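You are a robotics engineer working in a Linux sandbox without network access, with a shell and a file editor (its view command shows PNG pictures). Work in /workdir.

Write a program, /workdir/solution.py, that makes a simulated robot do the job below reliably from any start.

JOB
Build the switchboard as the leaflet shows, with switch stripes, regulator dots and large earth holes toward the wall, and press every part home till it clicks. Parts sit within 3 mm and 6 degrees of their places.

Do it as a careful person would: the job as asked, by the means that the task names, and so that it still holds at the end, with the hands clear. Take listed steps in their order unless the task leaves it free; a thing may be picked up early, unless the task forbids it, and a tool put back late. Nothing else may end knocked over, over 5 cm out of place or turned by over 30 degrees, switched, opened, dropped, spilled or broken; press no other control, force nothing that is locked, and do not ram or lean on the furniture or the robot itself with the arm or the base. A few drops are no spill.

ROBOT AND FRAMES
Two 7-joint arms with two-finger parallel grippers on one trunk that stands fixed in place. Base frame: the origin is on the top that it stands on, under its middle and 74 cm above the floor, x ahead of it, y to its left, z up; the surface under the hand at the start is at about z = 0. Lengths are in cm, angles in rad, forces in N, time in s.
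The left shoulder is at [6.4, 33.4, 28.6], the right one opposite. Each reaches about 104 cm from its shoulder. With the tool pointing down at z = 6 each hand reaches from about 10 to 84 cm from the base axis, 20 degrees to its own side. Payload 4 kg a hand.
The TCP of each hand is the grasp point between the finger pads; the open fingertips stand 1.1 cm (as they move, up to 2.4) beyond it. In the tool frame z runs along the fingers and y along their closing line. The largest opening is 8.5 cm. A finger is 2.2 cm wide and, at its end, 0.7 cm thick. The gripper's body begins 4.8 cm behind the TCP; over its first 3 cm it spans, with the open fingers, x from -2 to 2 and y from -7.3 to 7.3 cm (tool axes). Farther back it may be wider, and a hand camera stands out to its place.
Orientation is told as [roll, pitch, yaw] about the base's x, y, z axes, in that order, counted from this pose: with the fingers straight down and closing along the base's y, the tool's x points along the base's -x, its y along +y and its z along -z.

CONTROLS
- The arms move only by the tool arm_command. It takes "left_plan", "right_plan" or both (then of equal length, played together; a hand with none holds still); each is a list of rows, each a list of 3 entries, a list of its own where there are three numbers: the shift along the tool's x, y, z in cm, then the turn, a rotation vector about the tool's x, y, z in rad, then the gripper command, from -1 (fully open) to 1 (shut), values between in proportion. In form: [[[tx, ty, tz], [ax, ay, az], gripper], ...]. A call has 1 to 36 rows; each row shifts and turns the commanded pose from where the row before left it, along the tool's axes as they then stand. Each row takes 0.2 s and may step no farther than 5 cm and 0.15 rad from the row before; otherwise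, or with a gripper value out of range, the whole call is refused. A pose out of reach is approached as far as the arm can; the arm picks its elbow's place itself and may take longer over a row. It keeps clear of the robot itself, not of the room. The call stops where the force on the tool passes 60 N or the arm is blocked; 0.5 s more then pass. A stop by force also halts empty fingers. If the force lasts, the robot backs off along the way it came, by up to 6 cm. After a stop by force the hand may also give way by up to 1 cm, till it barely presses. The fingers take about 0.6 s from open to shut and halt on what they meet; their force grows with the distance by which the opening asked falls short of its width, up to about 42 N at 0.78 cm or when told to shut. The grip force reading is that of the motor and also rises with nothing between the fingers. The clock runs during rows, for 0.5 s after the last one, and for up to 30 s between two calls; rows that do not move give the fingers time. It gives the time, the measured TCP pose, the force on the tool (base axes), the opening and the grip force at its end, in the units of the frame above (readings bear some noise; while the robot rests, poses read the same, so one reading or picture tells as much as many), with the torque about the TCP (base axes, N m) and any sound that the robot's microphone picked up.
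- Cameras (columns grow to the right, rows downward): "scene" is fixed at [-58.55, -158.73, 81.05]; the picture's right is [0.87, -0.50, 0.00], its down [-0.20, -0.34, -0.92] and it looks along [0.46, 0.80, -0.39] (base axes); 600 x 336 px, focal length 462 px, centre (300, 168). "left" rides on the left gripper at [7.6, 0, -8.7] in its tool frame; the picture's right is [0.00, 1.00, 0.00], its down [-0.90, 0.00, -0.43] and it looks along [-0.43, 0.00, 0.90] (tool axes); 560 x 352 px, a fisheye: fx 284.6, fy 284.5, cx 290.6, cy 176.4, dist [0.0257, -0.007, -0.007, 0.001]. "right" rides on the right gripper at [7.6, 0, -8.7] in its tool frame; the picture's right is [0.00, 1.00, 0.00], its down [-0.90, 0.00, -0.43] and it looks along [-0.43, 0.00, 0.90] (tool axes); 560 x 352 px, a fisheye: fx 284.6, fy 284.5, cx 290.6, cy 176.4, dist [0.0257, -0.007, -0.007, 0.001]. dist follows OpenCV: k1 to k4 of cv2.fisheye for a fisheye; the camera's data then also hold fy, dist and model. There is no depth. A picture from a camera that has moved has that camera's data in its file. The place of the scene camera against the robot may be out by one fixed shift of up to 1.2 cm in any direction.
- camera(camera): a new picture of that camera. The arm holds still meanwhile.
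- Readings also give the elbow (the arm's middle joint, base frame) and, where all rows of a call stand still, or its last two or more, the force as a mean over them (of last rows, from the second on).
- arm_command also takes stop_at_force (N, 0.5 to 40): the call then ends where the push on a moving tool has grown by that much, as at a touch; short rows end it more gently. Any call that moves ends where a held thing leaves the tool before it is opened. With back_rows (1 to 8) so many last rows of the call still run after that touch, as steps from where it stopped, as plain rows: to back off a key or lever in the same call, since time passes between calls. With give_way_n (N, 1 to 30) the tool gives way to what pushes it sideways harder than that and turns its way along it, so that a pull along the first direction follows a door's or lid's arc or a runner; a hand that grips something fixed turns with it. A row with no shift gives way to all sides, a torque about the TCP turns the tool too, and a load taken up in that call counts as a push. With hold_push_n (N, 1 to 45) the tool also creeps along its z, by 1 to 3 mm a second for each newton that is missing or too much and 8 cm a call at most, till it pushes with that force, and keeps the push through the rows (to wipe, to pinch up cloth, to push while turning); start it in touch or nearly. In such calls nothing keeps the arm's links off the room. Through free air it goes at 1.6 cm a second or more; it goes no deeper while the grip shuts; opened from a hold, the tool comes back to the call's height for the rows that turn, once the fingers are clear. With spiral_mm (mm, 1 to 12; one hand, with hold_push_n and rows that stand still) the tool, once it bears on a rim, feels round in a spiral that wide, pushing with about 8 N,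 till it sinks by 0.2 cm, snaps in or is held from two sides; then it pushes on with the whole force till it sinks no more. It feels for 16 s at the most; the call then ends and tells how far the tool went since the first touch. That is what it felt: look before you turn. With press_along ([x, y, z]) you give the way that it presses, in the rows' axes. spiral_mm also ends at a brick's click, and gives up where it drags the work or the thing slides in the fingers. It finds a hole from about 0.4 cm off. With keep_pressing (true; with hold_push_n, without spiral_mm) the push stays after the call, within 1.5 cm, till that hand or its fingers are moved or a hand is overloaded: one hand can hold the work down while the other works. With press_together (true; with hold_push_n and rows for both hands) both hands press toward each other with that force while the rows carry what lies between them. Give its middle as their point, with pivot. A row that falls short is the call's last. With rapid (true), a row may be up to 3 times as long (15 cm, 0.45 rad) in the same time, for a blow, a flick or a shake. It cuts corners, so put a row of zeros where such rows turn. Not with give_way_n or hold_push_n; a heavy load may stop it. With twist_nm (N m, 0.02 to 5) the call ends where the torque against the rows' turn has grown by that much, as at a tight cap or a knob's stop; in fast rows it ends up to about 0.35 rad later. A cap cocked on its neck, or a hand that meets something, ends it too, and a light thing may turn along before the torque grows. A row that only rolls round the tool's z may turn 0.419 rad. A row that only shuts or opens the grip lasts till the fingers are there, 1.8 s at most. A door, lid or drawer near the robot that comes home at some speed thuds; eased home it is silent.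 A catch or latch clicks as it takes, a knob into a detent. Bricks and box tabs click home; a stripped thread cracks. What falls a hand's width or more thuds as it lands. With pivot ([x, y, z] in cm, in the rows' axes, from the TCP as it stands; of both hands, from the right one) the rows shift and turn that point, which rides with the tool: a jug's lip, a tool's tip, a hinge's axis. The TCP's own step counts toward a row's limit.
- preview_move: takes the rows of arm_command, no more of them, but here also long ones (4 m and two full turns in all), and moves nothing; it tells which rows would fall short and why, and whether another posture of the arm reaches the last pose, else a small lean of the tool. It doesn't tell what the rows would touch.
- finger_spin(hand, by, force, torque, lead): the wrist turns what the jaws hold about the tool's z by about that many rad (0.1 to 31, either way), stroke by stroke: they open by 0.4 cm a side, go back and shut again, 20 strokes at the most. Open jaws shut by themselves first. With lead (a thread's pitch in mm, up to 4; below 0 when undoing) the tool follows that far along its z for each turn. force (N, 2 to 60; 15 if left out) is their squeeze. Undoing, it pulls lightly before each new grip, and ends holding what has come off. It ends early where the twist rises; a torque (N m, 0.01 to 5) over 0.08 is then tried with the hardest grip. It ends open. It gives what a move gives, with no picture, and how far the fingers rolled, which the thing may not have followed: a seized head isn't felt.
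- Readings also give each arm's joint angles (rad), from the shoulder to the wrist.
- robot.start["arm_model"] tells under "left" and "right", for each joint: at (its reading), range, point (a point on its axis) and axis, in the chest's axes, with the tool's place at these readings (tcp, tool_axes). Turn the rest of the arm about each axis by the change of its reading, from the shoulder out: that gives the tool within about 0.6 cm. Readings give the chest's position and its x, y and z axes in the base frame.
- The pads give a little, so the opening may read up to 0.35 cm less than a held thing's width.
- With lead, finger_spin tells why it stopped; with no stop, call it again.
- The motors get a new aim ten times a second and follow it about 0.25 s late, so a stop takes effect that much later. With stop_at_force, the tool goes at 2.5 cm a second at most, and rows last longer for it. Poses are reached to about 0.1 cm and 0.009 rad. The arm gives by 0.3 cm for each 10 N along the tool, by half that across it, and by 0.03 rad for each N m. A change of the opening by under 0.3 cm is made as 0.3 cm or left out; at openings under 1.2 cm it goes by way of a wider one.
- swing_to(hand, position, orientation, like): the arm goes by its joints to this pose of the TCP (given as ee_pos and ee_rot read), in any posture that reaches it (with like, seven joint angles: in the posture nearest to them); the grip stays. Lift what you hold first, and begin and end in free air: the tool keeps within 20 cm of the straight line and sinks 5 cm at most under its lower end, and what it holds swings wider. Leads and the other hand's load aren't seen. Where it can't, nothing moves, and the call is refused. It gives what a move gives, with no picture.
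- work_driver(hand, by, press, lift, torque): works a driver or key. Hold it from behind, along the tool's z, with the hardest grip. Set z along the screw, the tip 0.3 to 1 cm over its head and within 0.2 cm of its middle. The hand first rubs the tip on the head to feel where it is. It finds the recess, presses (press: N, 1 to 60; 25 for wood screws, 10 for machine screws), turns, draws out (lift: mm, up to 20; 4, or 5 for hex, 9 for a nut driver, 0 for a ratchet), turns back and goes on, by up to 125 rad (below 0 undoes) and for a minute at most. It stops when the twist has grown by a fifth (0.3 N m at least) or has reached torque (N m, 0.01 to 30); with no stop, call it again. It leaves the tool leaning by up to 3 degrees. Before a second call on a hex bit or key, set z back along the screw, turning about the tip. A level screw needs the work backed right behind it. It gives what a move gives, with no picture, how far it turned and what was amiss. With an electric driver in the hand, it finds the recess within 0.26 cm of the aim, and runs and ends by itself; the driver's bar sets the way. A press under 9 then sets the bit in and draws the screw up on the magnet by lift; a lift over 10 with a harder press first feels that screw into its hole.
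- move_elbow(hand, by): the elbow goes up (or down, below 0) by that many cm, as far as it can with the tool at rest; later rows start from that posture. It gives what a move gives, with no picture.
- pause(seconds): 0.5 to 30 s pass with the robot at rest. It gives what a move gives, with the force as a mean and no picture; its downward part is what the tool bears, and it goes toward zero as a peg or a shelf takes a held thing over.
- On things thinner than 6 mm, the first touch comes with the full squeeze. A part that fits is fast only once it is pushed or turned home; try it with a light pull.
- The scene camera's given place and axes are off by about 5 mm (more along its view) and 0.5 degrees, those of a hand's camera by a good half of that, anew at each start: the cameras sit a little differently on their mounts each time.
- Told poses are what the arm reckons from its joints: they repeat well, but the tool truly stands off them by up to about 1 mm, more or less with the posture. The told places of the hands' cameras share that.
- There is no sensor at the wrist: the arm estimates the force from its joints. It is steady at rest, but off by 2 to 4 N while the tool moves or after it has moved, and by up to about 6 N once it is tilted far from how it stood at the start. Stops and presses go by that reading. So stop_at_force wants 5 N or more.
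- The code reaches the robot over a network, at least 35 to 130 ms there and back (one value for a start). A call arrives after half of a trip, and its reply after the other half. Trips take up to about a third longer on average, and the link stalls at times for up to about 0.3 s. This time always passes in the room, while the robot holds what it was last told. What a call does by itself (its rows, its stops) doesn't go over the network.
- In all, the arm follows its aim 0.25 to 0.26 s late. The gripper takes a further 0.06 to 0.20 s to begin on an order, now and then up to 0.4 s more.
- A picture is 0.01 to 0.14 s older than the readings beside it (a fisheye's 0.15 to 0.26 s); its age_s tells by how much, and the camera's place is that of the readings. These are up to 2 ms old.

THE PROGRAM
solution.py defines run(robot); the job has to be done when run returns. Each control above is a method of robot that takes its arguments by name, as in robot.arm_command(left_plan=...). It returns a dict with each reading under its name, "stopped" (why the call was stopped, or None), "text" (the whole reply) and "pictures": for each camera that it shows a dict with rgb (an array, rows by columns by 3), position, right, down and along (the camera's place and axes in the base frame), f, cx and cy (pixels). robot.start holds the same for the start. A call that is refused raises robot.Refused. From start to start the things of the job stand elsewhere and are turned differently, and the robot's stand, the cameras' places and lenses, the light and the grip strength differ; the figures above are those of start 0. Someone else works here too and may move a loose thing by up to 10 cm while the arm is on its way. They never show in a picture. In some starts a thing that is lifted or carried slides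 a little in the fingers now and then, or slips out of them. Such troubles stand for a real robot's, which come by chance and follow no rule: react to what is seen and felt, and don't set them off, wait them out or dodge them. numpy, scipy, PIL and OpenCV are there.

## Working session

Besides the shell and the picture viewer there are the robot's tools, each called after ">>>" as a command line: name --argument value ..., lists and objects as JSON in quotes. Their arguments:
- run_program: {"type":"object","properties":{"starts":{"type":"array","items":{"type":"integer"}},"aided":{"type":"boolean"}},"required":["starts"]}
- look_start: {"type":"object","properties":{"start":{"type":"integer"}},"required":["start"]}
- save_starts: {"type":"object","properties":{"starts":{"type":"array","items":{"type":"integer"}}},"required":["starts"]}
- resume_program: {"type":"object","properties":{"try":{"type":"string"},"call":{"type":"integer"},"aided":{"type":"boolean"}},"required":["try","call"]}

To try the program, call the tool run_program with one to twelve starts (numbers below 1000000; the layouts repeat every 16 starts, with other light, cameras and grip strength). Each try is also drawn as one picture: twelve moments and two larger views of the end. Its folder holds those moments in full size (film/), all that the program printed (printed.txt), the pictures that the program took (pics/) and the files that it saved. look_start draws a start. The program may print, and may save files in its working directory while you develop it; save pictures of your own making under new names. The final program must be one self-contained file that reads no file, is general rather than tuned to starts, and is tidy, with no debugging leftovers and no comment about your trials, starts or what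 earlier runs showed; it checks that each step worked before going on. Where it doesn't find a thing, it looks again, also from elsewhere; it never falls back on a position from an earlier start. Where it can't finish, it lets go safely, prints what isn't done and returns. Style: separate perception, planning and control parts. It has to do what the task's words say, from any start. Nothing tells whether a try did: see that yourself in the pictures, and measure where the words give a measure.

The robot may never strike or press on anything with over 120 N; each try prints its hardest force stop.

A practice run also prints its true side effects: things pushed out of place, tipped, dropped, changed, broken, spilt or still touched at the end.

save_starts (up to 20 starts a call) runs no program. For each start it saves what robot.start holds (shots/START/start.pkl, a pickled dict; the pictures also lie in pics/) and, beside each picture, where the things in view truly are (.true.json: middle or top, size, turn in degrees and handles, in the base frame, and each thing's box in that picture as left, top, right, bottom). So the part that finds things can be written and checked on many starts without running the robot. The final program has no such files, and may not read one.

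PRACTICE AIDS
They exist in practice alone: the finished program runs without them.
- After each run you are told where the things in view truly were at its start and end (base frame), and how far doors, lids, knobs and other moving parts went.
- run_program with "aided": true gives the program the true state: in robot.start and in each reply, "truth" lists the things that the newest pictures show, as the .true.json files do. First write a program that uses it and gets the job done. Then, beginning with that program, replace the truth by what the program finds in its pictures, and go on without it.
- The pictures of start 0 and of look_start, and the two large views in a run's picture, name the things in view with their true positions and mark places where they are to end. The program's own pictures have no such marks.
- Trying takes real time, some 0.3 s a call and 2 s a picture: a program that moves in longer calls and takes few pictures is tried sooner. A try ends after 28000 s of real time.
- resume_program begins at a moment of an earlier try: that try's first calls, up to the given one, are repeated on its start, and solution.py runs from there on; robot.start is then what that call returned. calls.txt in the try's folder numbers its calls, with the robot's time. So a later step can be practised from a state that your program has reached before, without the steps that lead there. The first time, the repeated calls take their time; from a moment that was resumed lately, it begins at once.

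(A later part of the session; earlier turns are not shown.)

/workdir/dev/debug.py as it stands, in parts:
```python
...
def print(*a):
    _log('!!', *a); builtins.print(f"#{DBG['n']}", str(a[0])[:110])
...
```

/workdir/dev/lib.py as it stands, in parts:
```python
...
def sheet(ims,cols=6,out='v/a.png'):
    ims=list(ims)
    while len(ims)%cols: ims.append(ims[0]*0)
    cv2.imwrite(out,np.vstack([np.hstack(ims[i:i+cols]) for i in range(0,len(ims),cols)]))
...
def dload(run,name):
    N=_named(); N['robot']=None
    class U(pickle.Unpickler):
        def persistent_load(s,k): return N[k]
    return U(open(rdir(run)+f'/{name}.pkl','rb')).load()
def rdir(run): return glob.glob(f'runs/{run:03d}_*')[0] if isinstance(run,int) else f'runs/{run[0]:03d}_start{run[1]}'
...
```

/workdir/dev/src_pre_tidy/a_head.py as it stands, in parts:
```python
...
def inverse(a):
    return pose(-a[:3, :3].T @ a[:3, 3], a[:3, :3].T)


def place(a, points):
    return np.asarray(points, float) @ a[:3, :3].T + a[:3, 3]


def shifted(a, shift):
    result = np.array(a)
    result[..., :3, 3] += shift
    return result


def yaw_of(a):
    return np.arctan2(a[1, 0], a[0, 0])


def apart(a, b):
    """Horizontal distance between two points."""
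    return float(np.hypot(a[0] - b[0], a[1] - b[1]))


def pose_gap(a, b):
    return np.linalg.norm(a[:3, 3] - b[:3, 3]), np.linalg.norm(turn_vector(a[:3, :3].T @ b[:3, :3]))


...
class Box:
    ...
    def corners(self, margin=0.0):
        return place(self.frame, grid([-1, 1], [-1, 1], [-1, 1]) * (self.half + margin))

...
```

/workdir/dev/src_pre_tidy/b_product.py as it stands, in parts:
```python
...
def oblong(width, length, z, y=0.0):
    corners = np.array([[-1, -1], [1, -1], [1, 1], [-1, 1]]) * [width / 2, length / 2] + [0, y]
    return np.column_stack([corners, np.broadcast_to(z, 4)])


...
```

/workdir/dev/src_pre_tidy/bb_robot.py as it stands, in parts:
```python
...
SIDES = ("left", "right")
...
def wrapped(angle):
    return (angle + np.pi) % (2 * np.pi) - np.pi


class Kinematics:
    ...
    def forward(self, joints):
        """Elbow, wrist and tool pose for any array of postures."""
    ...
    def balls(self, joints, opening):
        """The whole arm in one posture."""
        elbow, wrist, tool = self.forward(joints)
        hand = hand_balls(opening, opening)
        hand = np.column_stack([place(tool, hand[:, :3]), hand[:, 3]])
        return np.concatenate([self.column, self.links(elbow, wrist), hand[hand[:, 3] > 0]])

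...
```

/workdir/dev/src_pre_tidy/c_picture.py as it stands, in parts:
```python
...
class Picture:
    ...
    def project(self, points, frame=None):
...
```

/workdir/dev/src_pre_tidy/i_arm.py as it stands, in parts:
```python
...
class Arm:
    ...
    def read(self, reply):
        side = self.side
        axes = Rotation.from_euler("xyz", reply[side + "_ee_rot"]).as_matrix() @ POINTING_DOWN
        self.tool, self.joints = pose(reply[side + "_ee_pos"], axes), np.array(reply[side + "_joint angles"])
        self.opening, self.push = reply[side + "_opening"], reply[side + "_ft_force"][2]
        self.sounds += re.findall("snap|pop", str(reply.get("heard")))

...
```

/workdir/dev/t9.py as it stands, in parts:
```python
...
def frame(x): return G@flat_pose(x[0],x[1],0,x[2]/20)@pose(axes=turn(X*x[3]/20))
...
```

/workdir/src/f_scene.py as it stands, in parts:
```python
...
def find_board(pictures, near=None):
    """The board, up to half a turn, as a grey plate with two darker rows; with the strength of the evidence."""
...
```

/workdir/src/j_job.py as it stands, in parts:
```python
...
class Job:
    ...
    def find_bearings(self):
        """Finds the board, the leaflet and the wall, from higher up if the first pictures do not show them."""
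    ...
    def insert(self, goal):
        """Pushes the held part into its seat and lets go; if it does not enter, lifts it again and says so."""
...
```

```bash
cd /workdir; cut -c1-330 runs/026_start65/log.txt | head -30; python - <<'E'
exec(open('/workdir/dev/lib.py').read())
r=(26,65); job=dload(r,'t0038'); K=job.arms['left'].kinematics; S=job.scene
G=inverse(S.ground)
print('wall v',place(G,S.wall.corners())[:,1].min(),'parked',job.planner.parked['left'],'shoulder',place(G,K.shoulder))
for row in np.loadtxt(rdir(r)+'/swings.txt'):
    if row[1]==1 and 29<row[0]<46:
        print(int(row[0]),int(row[2]),row[3],'\n from',row[4:11],'\n want',row[11:18],'\n got ',row[18:25])
        for n,q in (('want',row[11:18]),('got',row[18:25])):
            e,w,t=K.forward(q); b=K.balls(q,8.5); v=place(G,b[:,:3])[:,1]+b[:,3]
            print('   ',n,'elbow',place(G,e),'wrist',place(G,w),'tcp',place(G,t[:3,3]),'max v',v.max().round(1),v.argmax())
E
```

```text
  46.6 #29 calibrate 8 [ 38.99 -17.67   5.2 ] -45.36 [ 0.03 -0.16 -0.17] [0.16 0.25 0.12] 0.98
  61.5 #32   view l [-37.   0.  36.] 15
  67.6 #35   view l [13.  0. 36.] 16
  67.6 #35 survey 16 parts; spare {} clutter [[-59.0, 24.0], [-46.0, 36.0]]
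  76.0 #38   ~ swing_to {'stopped': 'stopped (left hand): the force on the tool passed its limit at 60 N (the readings are from after the stop); the commanded pose is now the measured one', 'stopped (left hand)': 'the force on the tool passed its limit at 60 N (the readings are from after the stop); the commanded pose is now the
  76.0 #38 !! Trying again, since the left arm was stopped on its way.
  76.9 #39   OFF AIM [ 0.05 -0.19  0.06]
 126.2 #71 calibrate 8 [ 38.98 -17.67   5.2 ] -45.28 [ 0.25  0.25 -0.12] [0.14 0.07 0.02] 0.99
 126.2 #71 survey 16 parts; spare {} clutter [[-46.0, 36.0]]
 126.2 #71 cpu 13
wall v 48.5 parked [-1.2  -0.05  0.    1.25  0.    1.9   0.  ] shoulder [-61.05   0.86  28.59]
30 1 13.8 
 from [ 1.27  0.98  0.9   0.83 -0.71  1.56 -2.83] 
 want [ 1.13 -0.38  0.    2.28  0.04  1.14 -0.36] 
 got  [ 1.1  -0.38 -0.03  2.28  0.03  1.15 -0.35]
    want elbow [-76.14   4.71  67.7 ] wrist [-47.1   -1.69  57.42] tcp [-44.07  -1.17  26.63] max v 10.1 15
    got elbow [-76.23   4.15  67.72] wrist [-47.09  -1.81  57.48] tcp [-44.08  -1.14  26.68] max v 9.6 15
33 1 5.0 
 from [ 1.1  -0.38 -0.02  2.28  0.03  1.15 -0.35] 
 want [ 1.03  0.68  0.    1.19  0.16  0.79 -0.33] 
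 got  [ 1.03  0.68  0.    1.18  0.15  0.79 -0.32]
    want elbow [-34.44   0.25  61.21] wrist [-4.56 -3.03 51.91] tcp [10.04 -0.46 24.74] max v 6.6 39
    got elbow [-34.43   0.28  61.21] wrist [-4.51 -2.89 52.03] tcp [10.11 -0.43 24.86] max v 6.7 40
36 1 3.6 
 from [ 1.03  0.68  0.    1.19  0.15  0.79 -0.32] 
 want [ 0.28  0.2   0.02  1.25  0.    1.32 -0.42] 
 got  [ 0.29  0.2   0.04  1.25 -0.01  1.32 -0.41]
    want elbow [-55.33   7.02  69.84] wrist [-30.71  26.21  73.75] tcp [-22.06  33.75  45.01] max v 40.7 44
    got elbow [-55.31   6.89  69.86] wrist [-30.85  26.28  73.8 ] tcp [-22.17  33.82  45.07] max v 40.8 44
37 1 2.6 
 from [ 0.29  0.2   0.04  1.25 -0.01  1.32 -0.41] 
 want [-0.47 -0.28  0.04  1.31 -0.15  1.84 -0.52] 
 got  [-0.46 -0.28  0.05  1.31 -0.15  1.84 -0.52]
    want elbow [-63.84 -10.66  68.99] wrist [-60.03  15.95  85.34] tcp [-54.47  23.7   55.9 ] max v 31.0 44
    got elbow [-63.99 -10.62  68.99] wrist [-60.2   15.97  85.37] tcp [-54.59  23.68  55.92] max v 31.0 44
38 0 2.2 
 from [-0.46 -0.28  0.05  1.31 -0.15  1.84 -0.52] 
 want [-1.2  -0.05  0.    1.25  0.    1.9   0.  ] 
 got  [-0.98 -0.24  0.    1.36  0.01  1.76 -0.13]
    want elbow [-60.85  -1.54  70.62] wrist [-76.07  23.53  82.01] tcp [-76.79  24.6   51.09] max v 33.4 44
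    got elbow [-58.49  -8.92  69.46] wrist [-67.61  17.95  83.04] tcp [-70.7   25.27  53.13] max v 32.2 44
40 1 1.2 
 from [-0.98 -0.23  0.    1.35  0.    1.78 -0.13] 
 want [-1.2  -0.05  0.    1.25  0.    1.9   0.  ] 
 got  [-1.14 -0.18  0.04  1.35  0.01  1.77  0.01]
    want elbow [-60.85  -1.54  70.62] wrist [-76.07  23.53  82.01] tcp [-76.79  24.6   51.09] max v 33.4 44
    got elbow [-58.14  -6.41  69.96] wrist [-72.58  18.62  82.4 ] tcp [-76.05  23.79  52.08] max v 31.3 44
```

```bash
cd /workdir; python - <<'E'
import glob,cv2,numpy as np
d='runs/025_start65/pics/'
f=[d+'000_scene.png',d+'000_left.png',d+'000_right.png',d+'038_left.png',d+'042_left.png','runs/025_start64/pics/000_scene.png']
ims=[cv2.resize(cv2.imread(x),(840,500),interpolation=cv2.INTER_CUBIC) for x in f]
cv2.imwrite('v/a.png',np.vstack([np.hstack(ims[i:i+2]) for i in (0,2,4)]))
E
python - <<'E'
exec(open('/workdir/dev/lib.py').read())
for r in [(22,s) for s in range(52,64)]+[(21,s) for s in range(48,52)]:
    f=sorted(glob.glob(rdir(r)+'/s0*.pkl'))[-1]; job=dload(r,os.path.basename(f)[:-4])[0]; S=job.scene; G=inverse(S.ground)
    print(r[1]%16,'wall',place(G,S.wall.corners())[:,1].min().round(1),*[(s[0],job.planner.parked[s][0].round(1).item(),place(G,job.arms[s].kinematics.shoulder)[:2].round().tolist(),place(G,job.arms[s].kinematics.forward(job.planner.parked[s])[2][:3,3]).round().tolist()) for s in SIDES])
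E
```

```text
4 wall 44.0 ('l', -1.2, [21.0, -35.0], [-5.0, -46.0, 51.0]) ('r', -1.8, [69.0, 11.0], [93.0, 26.0, 51.0])
5 wall 42.0 ('l', -1.2, [22.0, -35.0], [-5.0, -46.0, 51.0]) ('r', -1.8, [69.0, 11.0], [93.0, 25.0, 51.0])
6 wall 41.5 ('l', -1.2, [22.0, -34.0], [-4.0, -46.0, 51.0]) ('r', -2.0, [69.0, 12.0], [96.0, 22.0, 51.0])
7 wall 42.5 ('l', -2.0, [-59.0, 14.0], [-85.0, 24.0, 51.0]) ('r', -1.2, [-13.0, -34.0], [13.0, -46.0, 51.0])
8 wall 42.0 ('l', -1.2, [13.0, -34.0], [-13.0, -46.0, 51.0]) ('r', -2.0, [58.0, 14.0], [85.0, 24.0, 51.0])
9 wall 42.0 ('l', -1.8, [-65.0, 11.0], [-89.0, 26.0, 51.0]) ('r', -1.2, [-17.0, -35.0], [9.0, -46.0, 51.0])
10 wall 44.0 ('l', -1.2, [71.0, -30.0], [83.0, -55.0, 51.0]) ('r', -1.0, [22.0, 15.0], [-6.0, 20.0, 51.0])
11 wall 42.0 ('l', -2.0, [-69.0, 14.0], [-96.0, 25.0, 51.0]) ('r', -1.2, [-23.0, -33.0], [3.0, -45.0, 51.0])
12 wall 42.5 ('l', -2.0, [-69.0, 14.0], [-95.0, 25.0, 51.0]) ('r', -1.2, [-23.0, -33.0], [3.0, -45.0, 51.0])
13 wall 42.0 ('l', -2.0, [-69.0, 14.0], [-95.0, 24.0, 51.0]) ('r', -1.2, [-23.0, -34.0], [3.0, -46.0, 51.0])
14 wall 44.0 ('l', -2.0, [-69.0, 14.0], [-96.0, 25.0, 51.0]) ('r', -1.2, [-24.0, -33.0], [2.0, -45.0, 51.0])
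15 wall 42.5 ('l', -1.8, [-70.0, 12.0], [-94.0, 26.0, 51.0]) ('r', -1.2, [-22.0, -34.0], [4.0, -45.0, 51.0])
0 wall 41.0 ('l', -1.2, [-49.0, -24.0], [-75.0, -14.0, 51.0]) ('r', -1.2, [17.0, -24.0], [44.0, -14.0, 51.0])
1 wall 43.5 ('l', -2.0, [-59.0, 14.0], [-85.0, 24.0, 51.0]) ('r', -1.2, [-13.0, -34.0], [13.0, -46.0, 51.0])
2 wall 41.5 ('l', -1.2, [22.0, -35.0], [-5.0, -46.0, 51.0]) ('r', -1.8, [69.0, 11.0], [93.0, 26.0, 51.0])
3 wall 42.0 ('l', -1.8, [-69.0, 11.0], [-94.0, 26.0, 51.0]) ('r', -1.2, [-22.0, -35.0], [5.0, -46.0, 51.0])
```

View /workdir/v/a.png

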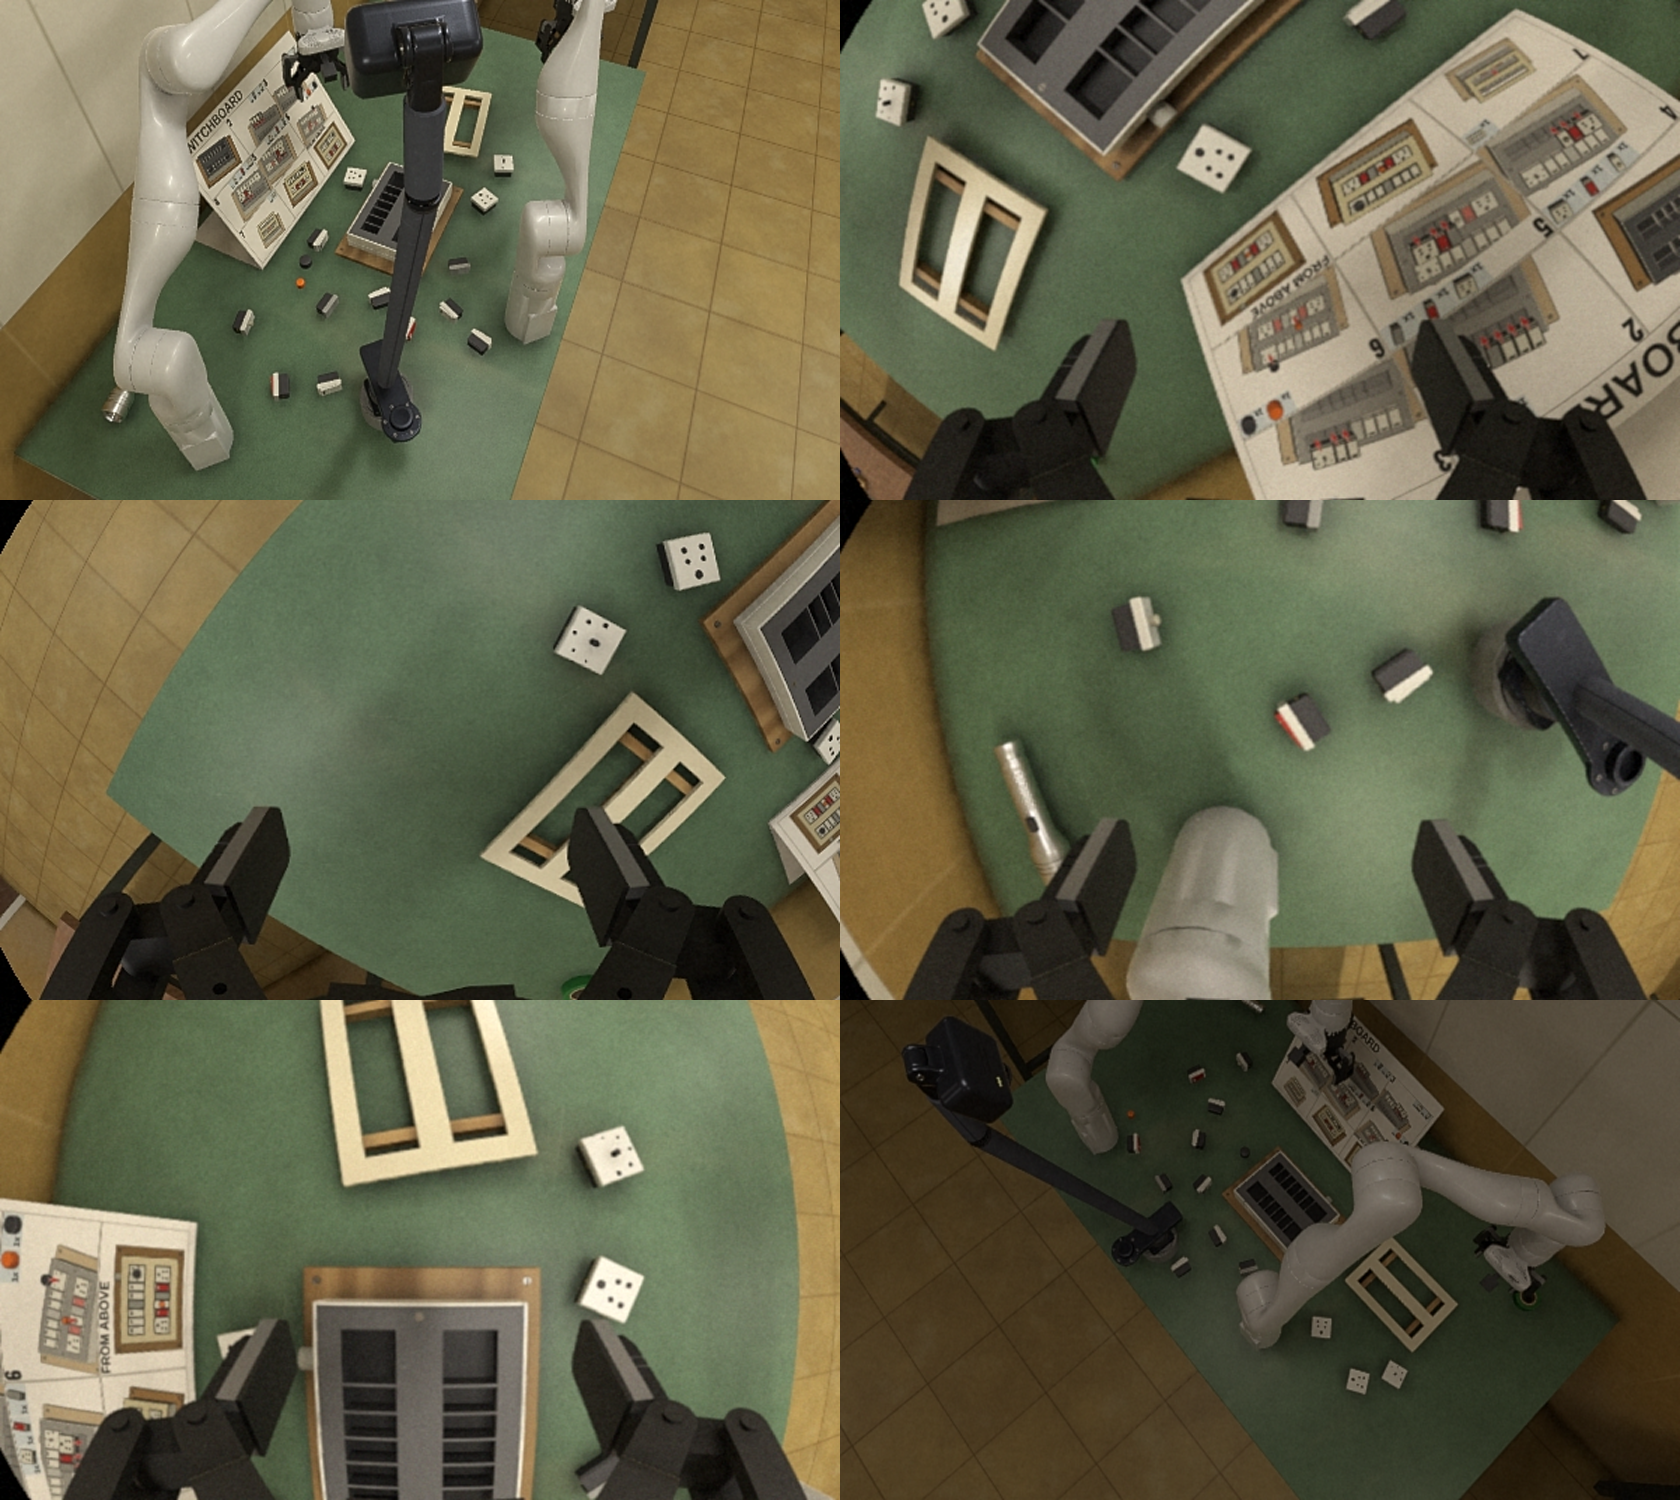

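```bash
cd /workdir; ls shots | wc -l; ls shots | sort -n | tr '\n' ' '; python - <<'E'
exec(open('/workdir/dev/lib.py').read())
r=(26,65); job=dload(r,'t0038'); S=job.scene; K=job.arms['left'].kinematics
print('ground',S.ground[:3,3],np.degrees(yaw_of(S.ground)),'board',S.board[:3,3],np.degrees(yaw_of(S.board)))
for row in np.loadtxt(rdir(r)+'/swings.txt'):
    if row[0] in(36,37,38,40):
        b=K.balls(row[18:25],8.5); print(row[0],'max v in the measured board frame',(place(inverse(S.board),b[:,:3])[:,1]+b[:,3]).max().round(1))
out=[]
for d in sorted(glob.glob('runs/01[5-9]_*')+glob.glob('runs/02[0-2]_*')):
    f=sorted(glob.glob(d+'/s0*.pkl'))
    if not f: continue
    try: S=dload((int(d[5:8]),int(d.split('start')[1])),os.path.basename(f[0])[:-4])[0].scene
    except Exception as e: continue
    out.append((round(np.degrees(wrapped(yaw_of(S.ground)-yaw_of(S.board))),1).item(),round(apart(S.ground[:3,3],S.board[:3,3]),1),d[5:]))
print(len(out)); print(sorted(out,key=lambda o:-abs(o[0]))[:8]); print(sorted(out,key=lambda o:-o[1])[:8])
E
```

```text
16
0 1 2 3 4 5 6 7 8 9 10 11 12 13 14 15 ground [ 40.3 -17.5   0. ] -55.00000000000002 board [ 38.99 -17.67   5.2 ] -45.36489771000436
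36.0 max v in the measured board frame 44.9
37.0 max v in the measured board frame 41.6
38.0 max v in the measured board frame 45.1
40.0 max v in the measured board frame 45.1
67
[(-2.0, 0.7, '022_start58'), (1.6, 0.2, '015_start0'), (1.5, 0.2, '016_start0'), (1.4, 0.3, '019_start29'), (1.4, 1.0, '019_start36'), (1.4, 0.7, '022_start62'), (-1.3, 0.4, '019_start34'), (1.3, 0.1, '019_start39')]
[(0.9, 3.8, '018_start16'), (-1.0, 2.1, '015_start1'), (-1.0, 2.1, '016_start1'), (0.8, 1.1, '019_start33'), (1.4, 1.0, '019_start36'), (0.9, 0.9, '022_start53'), (-1.0, 0.7, '017_start6'), (-2.0, 0.7, '022_start58')]
```

>>> save_starts --starts '[65,64,1001,1002,1003,1004,1005,1006,1007,1008,1009,1010,1011,1012,1013,1014,1015,1016,1017,1018]'

```text
shots/65: start.pkl, pics/000_scene.true.json, pics/000_right.true.json, pics/000_left.true.json
shots/64: start.pkl, pics/000_scene.true.json, pics/000_right.true.json, pics/000_left.true.json
shots/1001: start.pkl, pics/000_scene.true.json, pics/000_right.true.json, pics/000_left.true.json
shots/1002: start.pkl, pics/000_scene.true.json, pics/000_right.true.json, pics/000_left.true.json
shots/1003: start.pkl, pics/000_scene.true.json, pics/000_right.true.json, pics/000_left.true.json
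shots/1004: start.pkl, pics/000_scene.true.json, pics/000_right.true.json, pics/000_left.true.json
shots/1005: start.pkl, pics/000_scene.true.json, pics/000_right.true.json, pics/000_left.true.json
shots/1006: start.pkl, pics/000_scene.true.json, pics/000_right.true.json, pics/000_left.true.json
shots/1007: start.pkl, pics/000_scene.true.json, pics/000_right.true.json, pics/000_left.true.json
shots/1008: start.pkl, pics/000_scene.true.json, pics/000_right.true.json, pics/000_left.true.json
shots/1009: start.pkl, pics/000_scene.true.json, pics/000_right.true.json, pics/000_left.true.json
shots/1010: start.pkl, pics/000_scene.true.json, pics/000_right.true.json, pics/000_left.true.json
shots/1011: start.pkl, pics/000_scene.true.json, pics/000_right.true.json, pics/000_left.true.json
shots/1012: start.pkl, pics/000_scene.true.json, pics/000_right.true.json, pics/000_left.true.json
shots/1013: start.pkl, pics/000_scene.true.json, pics/000_right.true.json, pics/000_left.true.json
shots/1014: start.pkl, pics/000_scene.true.json, pics/000_right.true.json, pics/000_left.true.json
shots/1015: start.pkl, pics/000_scene.true.json, pics/000_right.true.json, pics/000_left.true.json
shots/1016: start.pkl, pics/000_scene.true.json, pics/000_right.true.json, pics/000_left.true.json
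shots/1017: start.pkl, pics/000_scene.true.json, pics/000_right.true.json, pics/000_left.true.json
shots/1018: start.pkl, pics/000_scene.true.json, pics/000_right.true.json, pics/000_left.true.json
```

>>> save_starts --starts '[1019,1020,1021,1022,1023,1024,1025,1026,1027,1028,1029,1030,1031,1032,1033,1034,1035,1036,1037,1038]'

```text
shots/1019: start.pkl, pics/000_scene.true.json, pics/000_right.true.json, pics/000_left.true.json
shots/1020: start.pkl, pics/000_scene.true.json, pics/000_right.true.json, pics/000_left.true.json
shots/1021: start.pkl, pics/000_scene.true.json, pics/000_right.true.json, pics/000_left.true.json
shots/1022: start.pkl, pics/000_scene.true.json, pics/000_right.true.json, pics/000_left.true.json
shots/1023: start.pkl, pics/000_scene.true.json, pics/000_right.true.json, pics/000_left.true.json
shots/1024: start.pkl, pics/000_scene.true.json, pics/000_right.true.json, pics/000_left.true.json
shots/1025: start.pkl, pics/000_scene.true.json, pics/000_right.true.json, pics/000_left.true.json
shots/1026: start.pkl, pics/000_scene.true.json, pics/000_right.true.json, pics/000_left.true.json
shots/1027: start.pkl, pics/000_scene.true.json, pics/000_right.true.json, pics/000_left.true.json
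shots/1028: start.pkl, pics/000_scene.true.json, pics/000_right.true.json, pics/000_left.true.json
shots/1029: start.pkl, pics/000_scene.true.json, pics/000_right.true.json, pics/000_left.true.json
shots/1030: start.pkl, pics/000_scene.true.json, pics/000_right.true.json, pics/000_left.true.json
shots/1031: start.pkl, pics/000_scene.true.json, pics/000_right.true.json, pics/000_left.true.json
shots/1032: start.pkl, pics/000_scene.true.json, pics/000_right.true.json, pics/000_left.true.json
shots/1033: start.pkl, pics/000_scene.true.json, pics/000_right.true.json, pics/000_left.true.json
shots/1034: start.pkl, pics/000_scene.true.json, pics/000_right.true.json, pics/000_left.true.json
shots/1035: start.pkl, pics/000_scene.true.json, pics/000_right.true.json, pics/000_left.true.json
shots/1036: start.pkl, pics/000_scene.true.json, pics/000_right.true.json, pics/000_left.true.json
shots/1037: start.pkl, pics/000_scene.true.json, pics/000_right.true.json, pics/000_left.true.json
shots/1038: start.pkl, pics/000_scene.true.json, pics/000_right.true.json, pics/000_left.true.json
```

>>> save_starts --starts '[1039,1040,1041,1042,1043,1044,1045,1046,1047,1048,1049,1050,1051,1052,1053,1054,1055,1056,1057,1058]'

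```text
shots/1039: start.pkl, pics/000_scene.true.json, pics/000_right.true.json, pics/000_left.true.json
shots/1040: start.pkl, pics/000_scene.true.json, pics/000_right.true.json, pics/000_left.true.json
shots/1041: start.pkl, pics/000_scene.true.json, pics/000_right.true.json, pics/000_left.true.json
shots/1042: start.pkl, pics/000_scene.true.json, pics/000_right.true.json, pics/000_left.true.json
shots/1043: start.pkl, pics/000_scene.true.json, pics/000_right.true.json, pics/000_left.true.json
shots/1044: start.pkl, pics/000_scene.true.json, pics/000_right.true.json, pics/000_left.true.json
shots/1045: start.pkl, pics/000_scene.true.json, pics/000_right.true.json, pics/000_left.true.json
shots/1046: start.pkl, pics/000_scene.true.json, pics/000_right.true.json, pics/000_left.true.json
shots/1047: start.pkl, pics/000_scene.true.json, pics/000_right.true.json, pics/000_left.true.json
shots/1048: start.pkl, pics/000_scene.true.json, pics/000_right.true.json, pics/000_left.true.json
shots/1049: start.pkl, pics/000_scene.true.json, pics/000_right.true.json, pics/000_left.true.json
shots/1050: start.pkl, pics/000_scene.true.json, pics/000_right.true.json, pics/000_left.true.json
shots/1051: start.pkl, pics/000_scene.true.json, pics/000_right.true.json, pics/000_left.true.json
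shots/1052: start.pkl, pics/000_scene.true.json, pics/000_right.true.json, pics/000_left.true.json
shots/1053: start.pkl, pics/000_scene.true.json, pics/000_right.true.json, pics/000_left.true.json
shots/1054: start.pkl, pics/000_scene.true.json, pics/000_right.true.json, pics/000_left.true.json
shots/1055: start.pkl, pics/000_scene.true.json, pics/000_right.true.json, pics/000_left.true.json
shots/1056: start.pkl, pics/000_scene.true.json, pics/000_right.true.json, pics/000_left.true.json
shots/1057: start.pkl, pics/000_scene.true.json, pics/000_right.true.json, pics/000_left.true.json
shots/1058: start.pkl, pics/000_scene.true.json, pics/000_right.true.json, pics/000_left.true.json
```

>>> save_starts --starts '[1059,1060,1061,1062,1063,1064,1065,1066,1067,1068,1069,1070,1071,1072,1073,1074,1075,1076,1077,1078]'

```text
shots/1059: start.pkl, pics/000_scene.true.json, pics/000_right.true.json, pics/000_left.true.json
shots/1060: start.pkl, pics/000_scene.true.json, pics/000_right.true.json, pics/000_left.true.json
shots/1061: start.pkl, pics/000_scene.true.json, pics/000_right.true.json, pics/000_left.true.json
shots/1062: start.pkl, pics/000_scene.true.json, pics/000_right.true.json, pics/000_left.true.json
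shots/1063: start.pkl, pics/000_scene.true.json, pics/000_right.true.json, pics/000_left.true.json
shots/1064: start.pkl, pics/000_scene.true.json, pics/000_right.true.json, pics/000_left.true.json
shots/1065: start.pkl, pics/000_scene.true.json, pics/000_right.true.json, pics/000_left.true.json
shots/1066: start.pkl, pics/000_scene.true.json, pics/000_right.true.json, pics/000_left.true.json
shots/1067: start.pkl, pics/000_scene.true.json, pics/000_right.true.json, pics/000_left.true.json
shots/1068: start.pkl, pics/000_scene.true.json, pics/000_right.true.json, pics/000_left.true.json
shots/1069: start.pkl, pics/000_scene.true.json, pics/000_right.true.json, pics/000_left.true.json
shots/1070: start.pkl, pics/000_scene.true.json, pics/000_right.true.json, pics/000_left.true.json
shots/1071: start.pkl, pics/000_scene.true.json, pics/000_right.true.json, pics/000_left.true.json
shots/1072: start.pkl, pics/000_scene.true.json, pics/000_right.true.json, pics/000_left.true.json
shots/1073: start.pkl, pics/000_scene.true.json, pics/000_right.true.json, pics/000_left.true.json
shots/1074: start.pkl, pics/000_scene.true.json, pics/000_right.true.json, pics/000_left.true.json
shots/1075: start.pkl, pics/000_scene.true.json, pics/000_right.true.json, pics/000_left.true.json
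shots/1076: start.pkl, pics/000_scene.true.json, pics/000_right.true.json, pics/000_left.true.json
shots/1077: start.pkl, pics/000_scene.true.json, pics/000_right.true.json, pics/000_left.true.json
shots/1078: start.pkl, pics/000_scene.true.json, pics/000_right.true.json, pics/000_left.true.json
```

>>> save_starts --starts '[1079,1080,1081,1082,1083,1084,1085,1086,1087,1088,1089,1090,1091,1092,1093,1094,1095,1096,1097,1098]'

```text
shots/1079: start.pkl, pics/000_scene.true.json, pics/000_right.true.json, pics/000_left.true.json
shots/1080: start.pkl, pics/000_scene.true.json, pics/000_right.true.json, pics/000_left.true.json
shots/1081: start.pkl, pics/000_scene.true.json, pics/000_right.true.json, pics/000_left.true.json
shots/1082: start.pkl, pics/000_scene.true.json, pics/000_right.true.json, pics/000_left.true.json
shots/1083: start.pkl, pics/000_scene.true.json, pics/000_right.true.json, pics/000_left.true.json
shots/1084: start.pkl, pics/000_scene.true.json, pics/000_right.true.json, pics/000_left.true.json
shots/1085: start.pkl, pics/000_scene.true.json, pics/000_right.true.json, pics/000_left.true.json
shots/1086: start.pkl, pics/000_scene.true.json, pics/000_right.true.json, pics/000_left.true.json
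shots/1087: start.pkl, pics/000_scene.true.json, pics/000_right.true.json, pics/000_left.true.json
shots/1088: start.pkl, pics/000_scene.true.json, pics/000_right.true.json, pics/000_left.true.json
shots/1089: start.pkl, pics/000_scene.true.json, pics/000_right.true.json, pics/000_left.true.json
shots/1090: start.pkl, pics/000_scene.true.json, pics/000_right.true.json, pics/000_left.true.json
shots/1091: start.pkl, pics/000_scene.true.json, pics/000_right.true.json, pics/000_left.true.json
shots/1092: start.pkl, pics/000_scene.true.json, pics/000_right.true.json, pics/000_left.true.json
shots/1093: start.pkl, pics/000_scene.true.json, pics/000_right.true.json, pics/000_left.true.json
shots/1094: start.pkl, pics/000_scene.true.json, pics/000_right.true.json, pics/000_left.true.json
shots/1095: start.pkl, pics/000_scene.true.json, pics/000_right.true.json, pics/000_left.true.json
shots/1096: start.pkl, pics/000_scene.true.json, pics/000_right.true.json, pics/000_left.true.json
shots/1097: start.pkl, pics/000_scene.true.json, pics/000_right.true.json, pics/000_left.true.json
shots/1098: start.pkl, pics/000_scene.true.json, pics/000_right.true.json, pics/000_left.true.json
```

>>> save_starts --starts '[1099,1100,1101,1102,1103,1104,1105,1106,1107,1108,1109,1110,1111,1112,1113,1114,1115,1116,1117,1118]'

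```text
shots/1099: start.pkl, pics/000_scene.true.json, pics/000_right.true.json, pics/000_left.true.json
shots/1100: start.pkl, pics/000_scene.true.json, pics/000_right.true.json, pics/000_left.true.json
shots/1101: start.pkl, pics/000_scene.true.json, pics/000_right.true.json, pics/000_left.true.json
shots/1102: start.pkl, pics/000_scene.true.json, pics/000_right.true.json, pics/000_left.true.json
shots/1103: start.pkl, pics/000_scene.true.json, pics/000_right.true.json, pics/000_left.true.json
shots/1104: start.pkl, pics/000_scene.true.json, pics/000_right.true.json, pics/000_left.true.json
shots/1105: start.pkl, pics/000_scene.true.json, pics/000_right.true.json, pics/000_left.true.json
shots/1106: start.pkl, pics/000_scene.true.json, pics/000_right.true.json, pics/000_left.true.json
shots/1107: start.pkl, pics/000_scene.true.json, pics/000_right.true.json, pics/000_left.true.json
shots/1108: start.pkl, pics/000_scene.true.json, pics/000_right.true.json, pics/000_left.true.json
shots/1109: start.pkl, pics/000_scene.true.json, pics/000_right.true.json, pics/000_left.true.json
shots/1110: start.pkl, pics/000_scene.true.json, pics/000_right.true.json, pics/000_left.true.json
shots/1111: start.pkl, pics/000_scene.true.json, pics/000_right.true.json, pics/000_left.true.json
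shots/1112: start.pkl, pics/000_scene.true.json, pics/000_right.true.json, pics/000_left.true.json
shots/1113: start.pkl, pics/000_scene.true.json, pics/000_right.true.json, pics/000_left.true.json
shots/1114: start.pkl, pics/000_scene.true.json, pics/000_right.true.json, pics/000_left.true.json
shots/1115: start.pkl, pics/000_scene.true.json, pics/000_right.true.json, pics/000_left.true.json
shots/1116: start.pkl, pics/000_scene.true.json, pics/000_right.true.json, pics/000_left.true.json
shots/1117: start.pkl, pics/000_scene.true.json, pics/000_right.true.json, pics/000_left.true.json
shots/1118: start.pkl, pics/000_scene.true.json, pics/000_right.true.json, pics/000_left.true.json
```

```bash
cd /workdir; cat > dev/t_bear.py <<'E'
exec(open('/workdir/dev/lib.py').read())
from types import SimpleNamespace as NS
from multiprocessing import Pool
boards=pickle.load(open('dev/boards2.pkl','rb')); LEAF=pickle.load(open('dev/leaflets.pkl','rb'))
class Moved(Exception): pass
def fake(s):
    d=pickle.load(open(f'shots/{s}/start.pkl','rb'))
    def no(**k): raise Moved
    return Job(NS(start=d,Refused=KeyError,arm_command=no,swing_to=no,pause=no,camera=no))
def one(s):
    job=fake(s); B=boards[s%16]; t=time.time()
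    P=[job.overview]+[a.blank for a in job.arms.values()]; st=find_board(P)[1]
    try: job.find_bearings()
    except Moved: return (s,st,None)
    S=job.scene; G=inverse(shifted(B,-5.2*Z))
    w=place(G,place(S.ground,[[u,place(inverse(S.ground),S.wall.corners())[:,1].min(),0] for u in(-90,90)]))[:,1]
    return (s,st,np.degrees(wrapped(yaw_of(S.board)-yaw_of(B))),apart(S.board[:3,3],B[:3,3]),w.max(),apart(S.leaflet.frame[:3,3],LEAF[s%16][0][:3,3]),np.degrees(pose_gap(S.leaflet.frame,LEAF[s%16][0])[1]),time.time()-t)
if __name__=='__main__':
    cv2.setNumThreads(1)
    R=Pool(2).map(one,[int(s) for s in (sys.argv[1:] or sorted(os.listdir('shots'),key=int))])
    print('look again:',[(r[0],r[0]%16,round(float(r[1]),2)) for r in R if r[2] is None]); R=np.array([r for r in R if r[2] is not None]); np.save('/tmp/bear.npy',R)
    print(len(R),'start layout strength yaw shift wall leaflet leafyaw time')
    print(np.percentile(np.abs(R[:,1:]),[0,50,90,100],axis=0))
    for r in R:
        if abs(r[2])>2 or r[3]>1.5 or r[4]>45.5 or r[5]>4 or r[6]>8 or r[1]<1.3: print(int(r[0]),int(r[0])%16,r[1:7])
E
OMP_NUM_THREADS=1 timeout 570 python dev/t_bear.py
```

```text
look again: []
136 start layout strength yaw shift wall leaflet leafyaw time
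[[ 2.1   0.    0.   40.22  0.    0.    1.37]
 [ 7.02  1.    0.42 44.    0.52  0.    1.5 ]
 [ 8.12  2.    0.88 46.97  0.91  2.    1.61]
 [ 8.72  9.    2.75 63.59 14.02  4.    1.84]]
5 5 [ 7.18  2.    0.2  45.47  0.19  0.  ]
64 0 [ 4.16  2.    0.22 45.02  0.36  0.  ]
65 1 [ 3.21 -9.    2.02 63.59  1.3   1.  ]
1002 10 [ 3.96 -2.    0.81 43.84 14.02  0.  ]
1003 11 [ 6.65  2.    0.28 47.62  0.11  0.  ]
1004 12 [ 7.41 -2.    0.2  45.98  0.15  0.  ]
1005 13 [ 7.66  2.    0.32 45.83  0.6   2.  ]
1007 15 [ 6.68 -2.    0.58 48.18  0.56  0.  ]
1009 1 [ 7.23  0.    2.1  43.67  1.02  0.  ]
1015 7 [ 3.66 -3.    0.36 48.21  0.23  1.  ]
1018 10 [ 5.15 -2.    0.64 47.75  0.53  0.  ]
1021 13 [ 6.57  2.    0.22 48.19  0.48  2.  ]
1023 15 [ 5.75  2.    0.45 46.98  0.63  0.  ]
1025 1 [ 7.37  0.    2.44 44.02  0.62  2.  ]
1029 5 [ 6.28  2.    0.   44.62  0.92  0.  ]
1030 6 [ 7.68  2.    0.54 43.62  0.13  0.  ]
1034 10 [ 5.9   0.    0.5  42.   12.01  4.  ]
1035 11 [ 7.46  2.    0.22 46.33  0.22  0.  ]
1037 13 [ 5.79  2.    0.51 44.69  0.26  2.  ]
1039 15 [ 6.6  -2.    0.1  46.19  0.43  0.  ]
1041 1 [ 6.63  2.    2.75 46.13  0.61  0.  ]
1043 3 [ 7.7   2.    0.22 44.4   0.21  0.  ]
1044 4 [ 6.84 -2.    0.9  56.23  0.74  0.  ]
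1045 5 [ 5.89  0.    0.58 41.93 11.95  0.  ]
1047 7 [ 7.1  -3.    0.58 46.03  0.26  1.  ]
1050 10 [ 6.85 -2.    0.4  44.9   0.52  2.  ]
1051 11 [ 6.37  2.    0.36 47.18  0.7   0.  ]
1053 13 [ 5.37  2.    0.28 48.4   0.7   2.  ]
1055 15 [ 7.9  -2.    0.5  46.47  0.68  0.  ]
1057 1 [ 6.84  0.    1.97 41.96  0.61  2.  ]
1063 7 [ 8.22 -2.    0.28 43.61  1.07  0.  ]
1067 11 [ 6.89  2.    0.36 44.76  0.85  0.  ]
1068 12 [ 6.85 -2.    0.57 47.1   0.32  0.  ]
1069 13 [ 7.79  2.    0.28 47.4   0.2   2.  ]
1070 14 [ 7.11 -1.    0.2  45.71  0.55  1.  ]
1071 15 [ 8.4  -2.    0.71 45.69  0.81  0.  ]
1073 1 [ 6.39  0.    2.51 45.67  0.63  2.  ]
1075 3 [ 6.25  2.    0.5  47.75  0.64  0.  ]
1076 4 [ 7.62 -2.    0.36 46.04  0.46  0.  ]
1077 5 [ 7.18  2.    0.73 46.96  0.9   0.  ]
1082 10 [ 5.29  0.    0.2  44.14  4.58  4.  ]
1083 11 [ 6.35  2.    0.2  45.98  0.17  0.  ]
1084 12 [ 8.   -2.    0.22 46.33  0.4   0.  ]
1085 13 [ 8.46  2.    0.2  44.25  0.18  2.  ]
1089 1 [ 7.34  2.    1.84 46.29  1.18  0.  ]
1091 3 [ 7.14  2.    0.54 44.62  0.61  0.  ]
1092 4 [ 7.9  -2.    0.   44.12  0.82  0.  ]
1094 6 [ 6.99  2.    0.41 45.41  0.9   0.  ]
1096 8 [ 7.83  2.    0.28 45.62  0.62  0.  ]
1100 12 [ 7.04 -2.    0.45 46.97  0.69  2.  ]
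1105 1 [ 6.    2.    1.66 48.15  0.69  0.  ]
1108 4 [ 6.93 -2.    0.22 46.4   0.25  0.  ]
1109 5 [ 7.73  2.    0.54 45.39  1.04  0.  ]
1111 7 [ 7.77 -3.    0.5  44.81  0.43  1.  ]
1112 8 [ 8.4   2.    0.78 45.2   0.16  0.  ]
1114 10 [ 3.55 -1.    1.82 45.1   2.56  1.  ]
1116 12 [ 6.59 -2.    0.14 46.47  0.64  0.  ]
1117 13 [ 7.65  2.    0.76 44.89  0.72  2.  ]
```

```bash
cd /workdir; cat > /tmp/v1.py <<'E'
import sys; sys.path.insert(0,'/workdir/dev')
src=open('/workdir/dev/t_bear.py').read().split("if __name__")[0]; exec(src)
ims=[]
for s in map(int,sys.argv[1:]):
    job=fake(s); job.find_bearings(); S=job.scene
    for p in [job.overview]+[a.blank for a in job.arms.values()]:
        im=(255*(p.rgb/p.rgb.max())**.7).astype(np.uint8)[...,::-1].copy()
        for box,c in ((S.leaflet,(0,0,255)),(Box(*LEAF[s%16]),(0,255,0))):
            h=box.half; q=np.array([[-1,-1],[1,-1],[1,1],[-1,1],[-1,-1]])*h[:2]
            pts=np.concatenate([np.linspace(a,b,12) for a,b in zip(q,q[1:])]); pts=place(box.frame,np.c_[pts,np.full(len(pts),h[2]-.7)])
            cv2.polylines(im,[p.project(pts).round().astype(np.int32)],False,c,1)
        cv2.polylines(im,[p.project(place(S.board,oblong(22.2,15.8,0))).round().astype(np.int32)],True,(255,0,255),1)
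        im=cv2.resize(im,(560,336)); cv2.putText(im,str(s),(3,15),0,.5,(0,255,255)); ims.append(im)
sheet(ims,3)
E
python /tmp/v1.py 1002 1034 1045 1044
```

```text
(no output)
```

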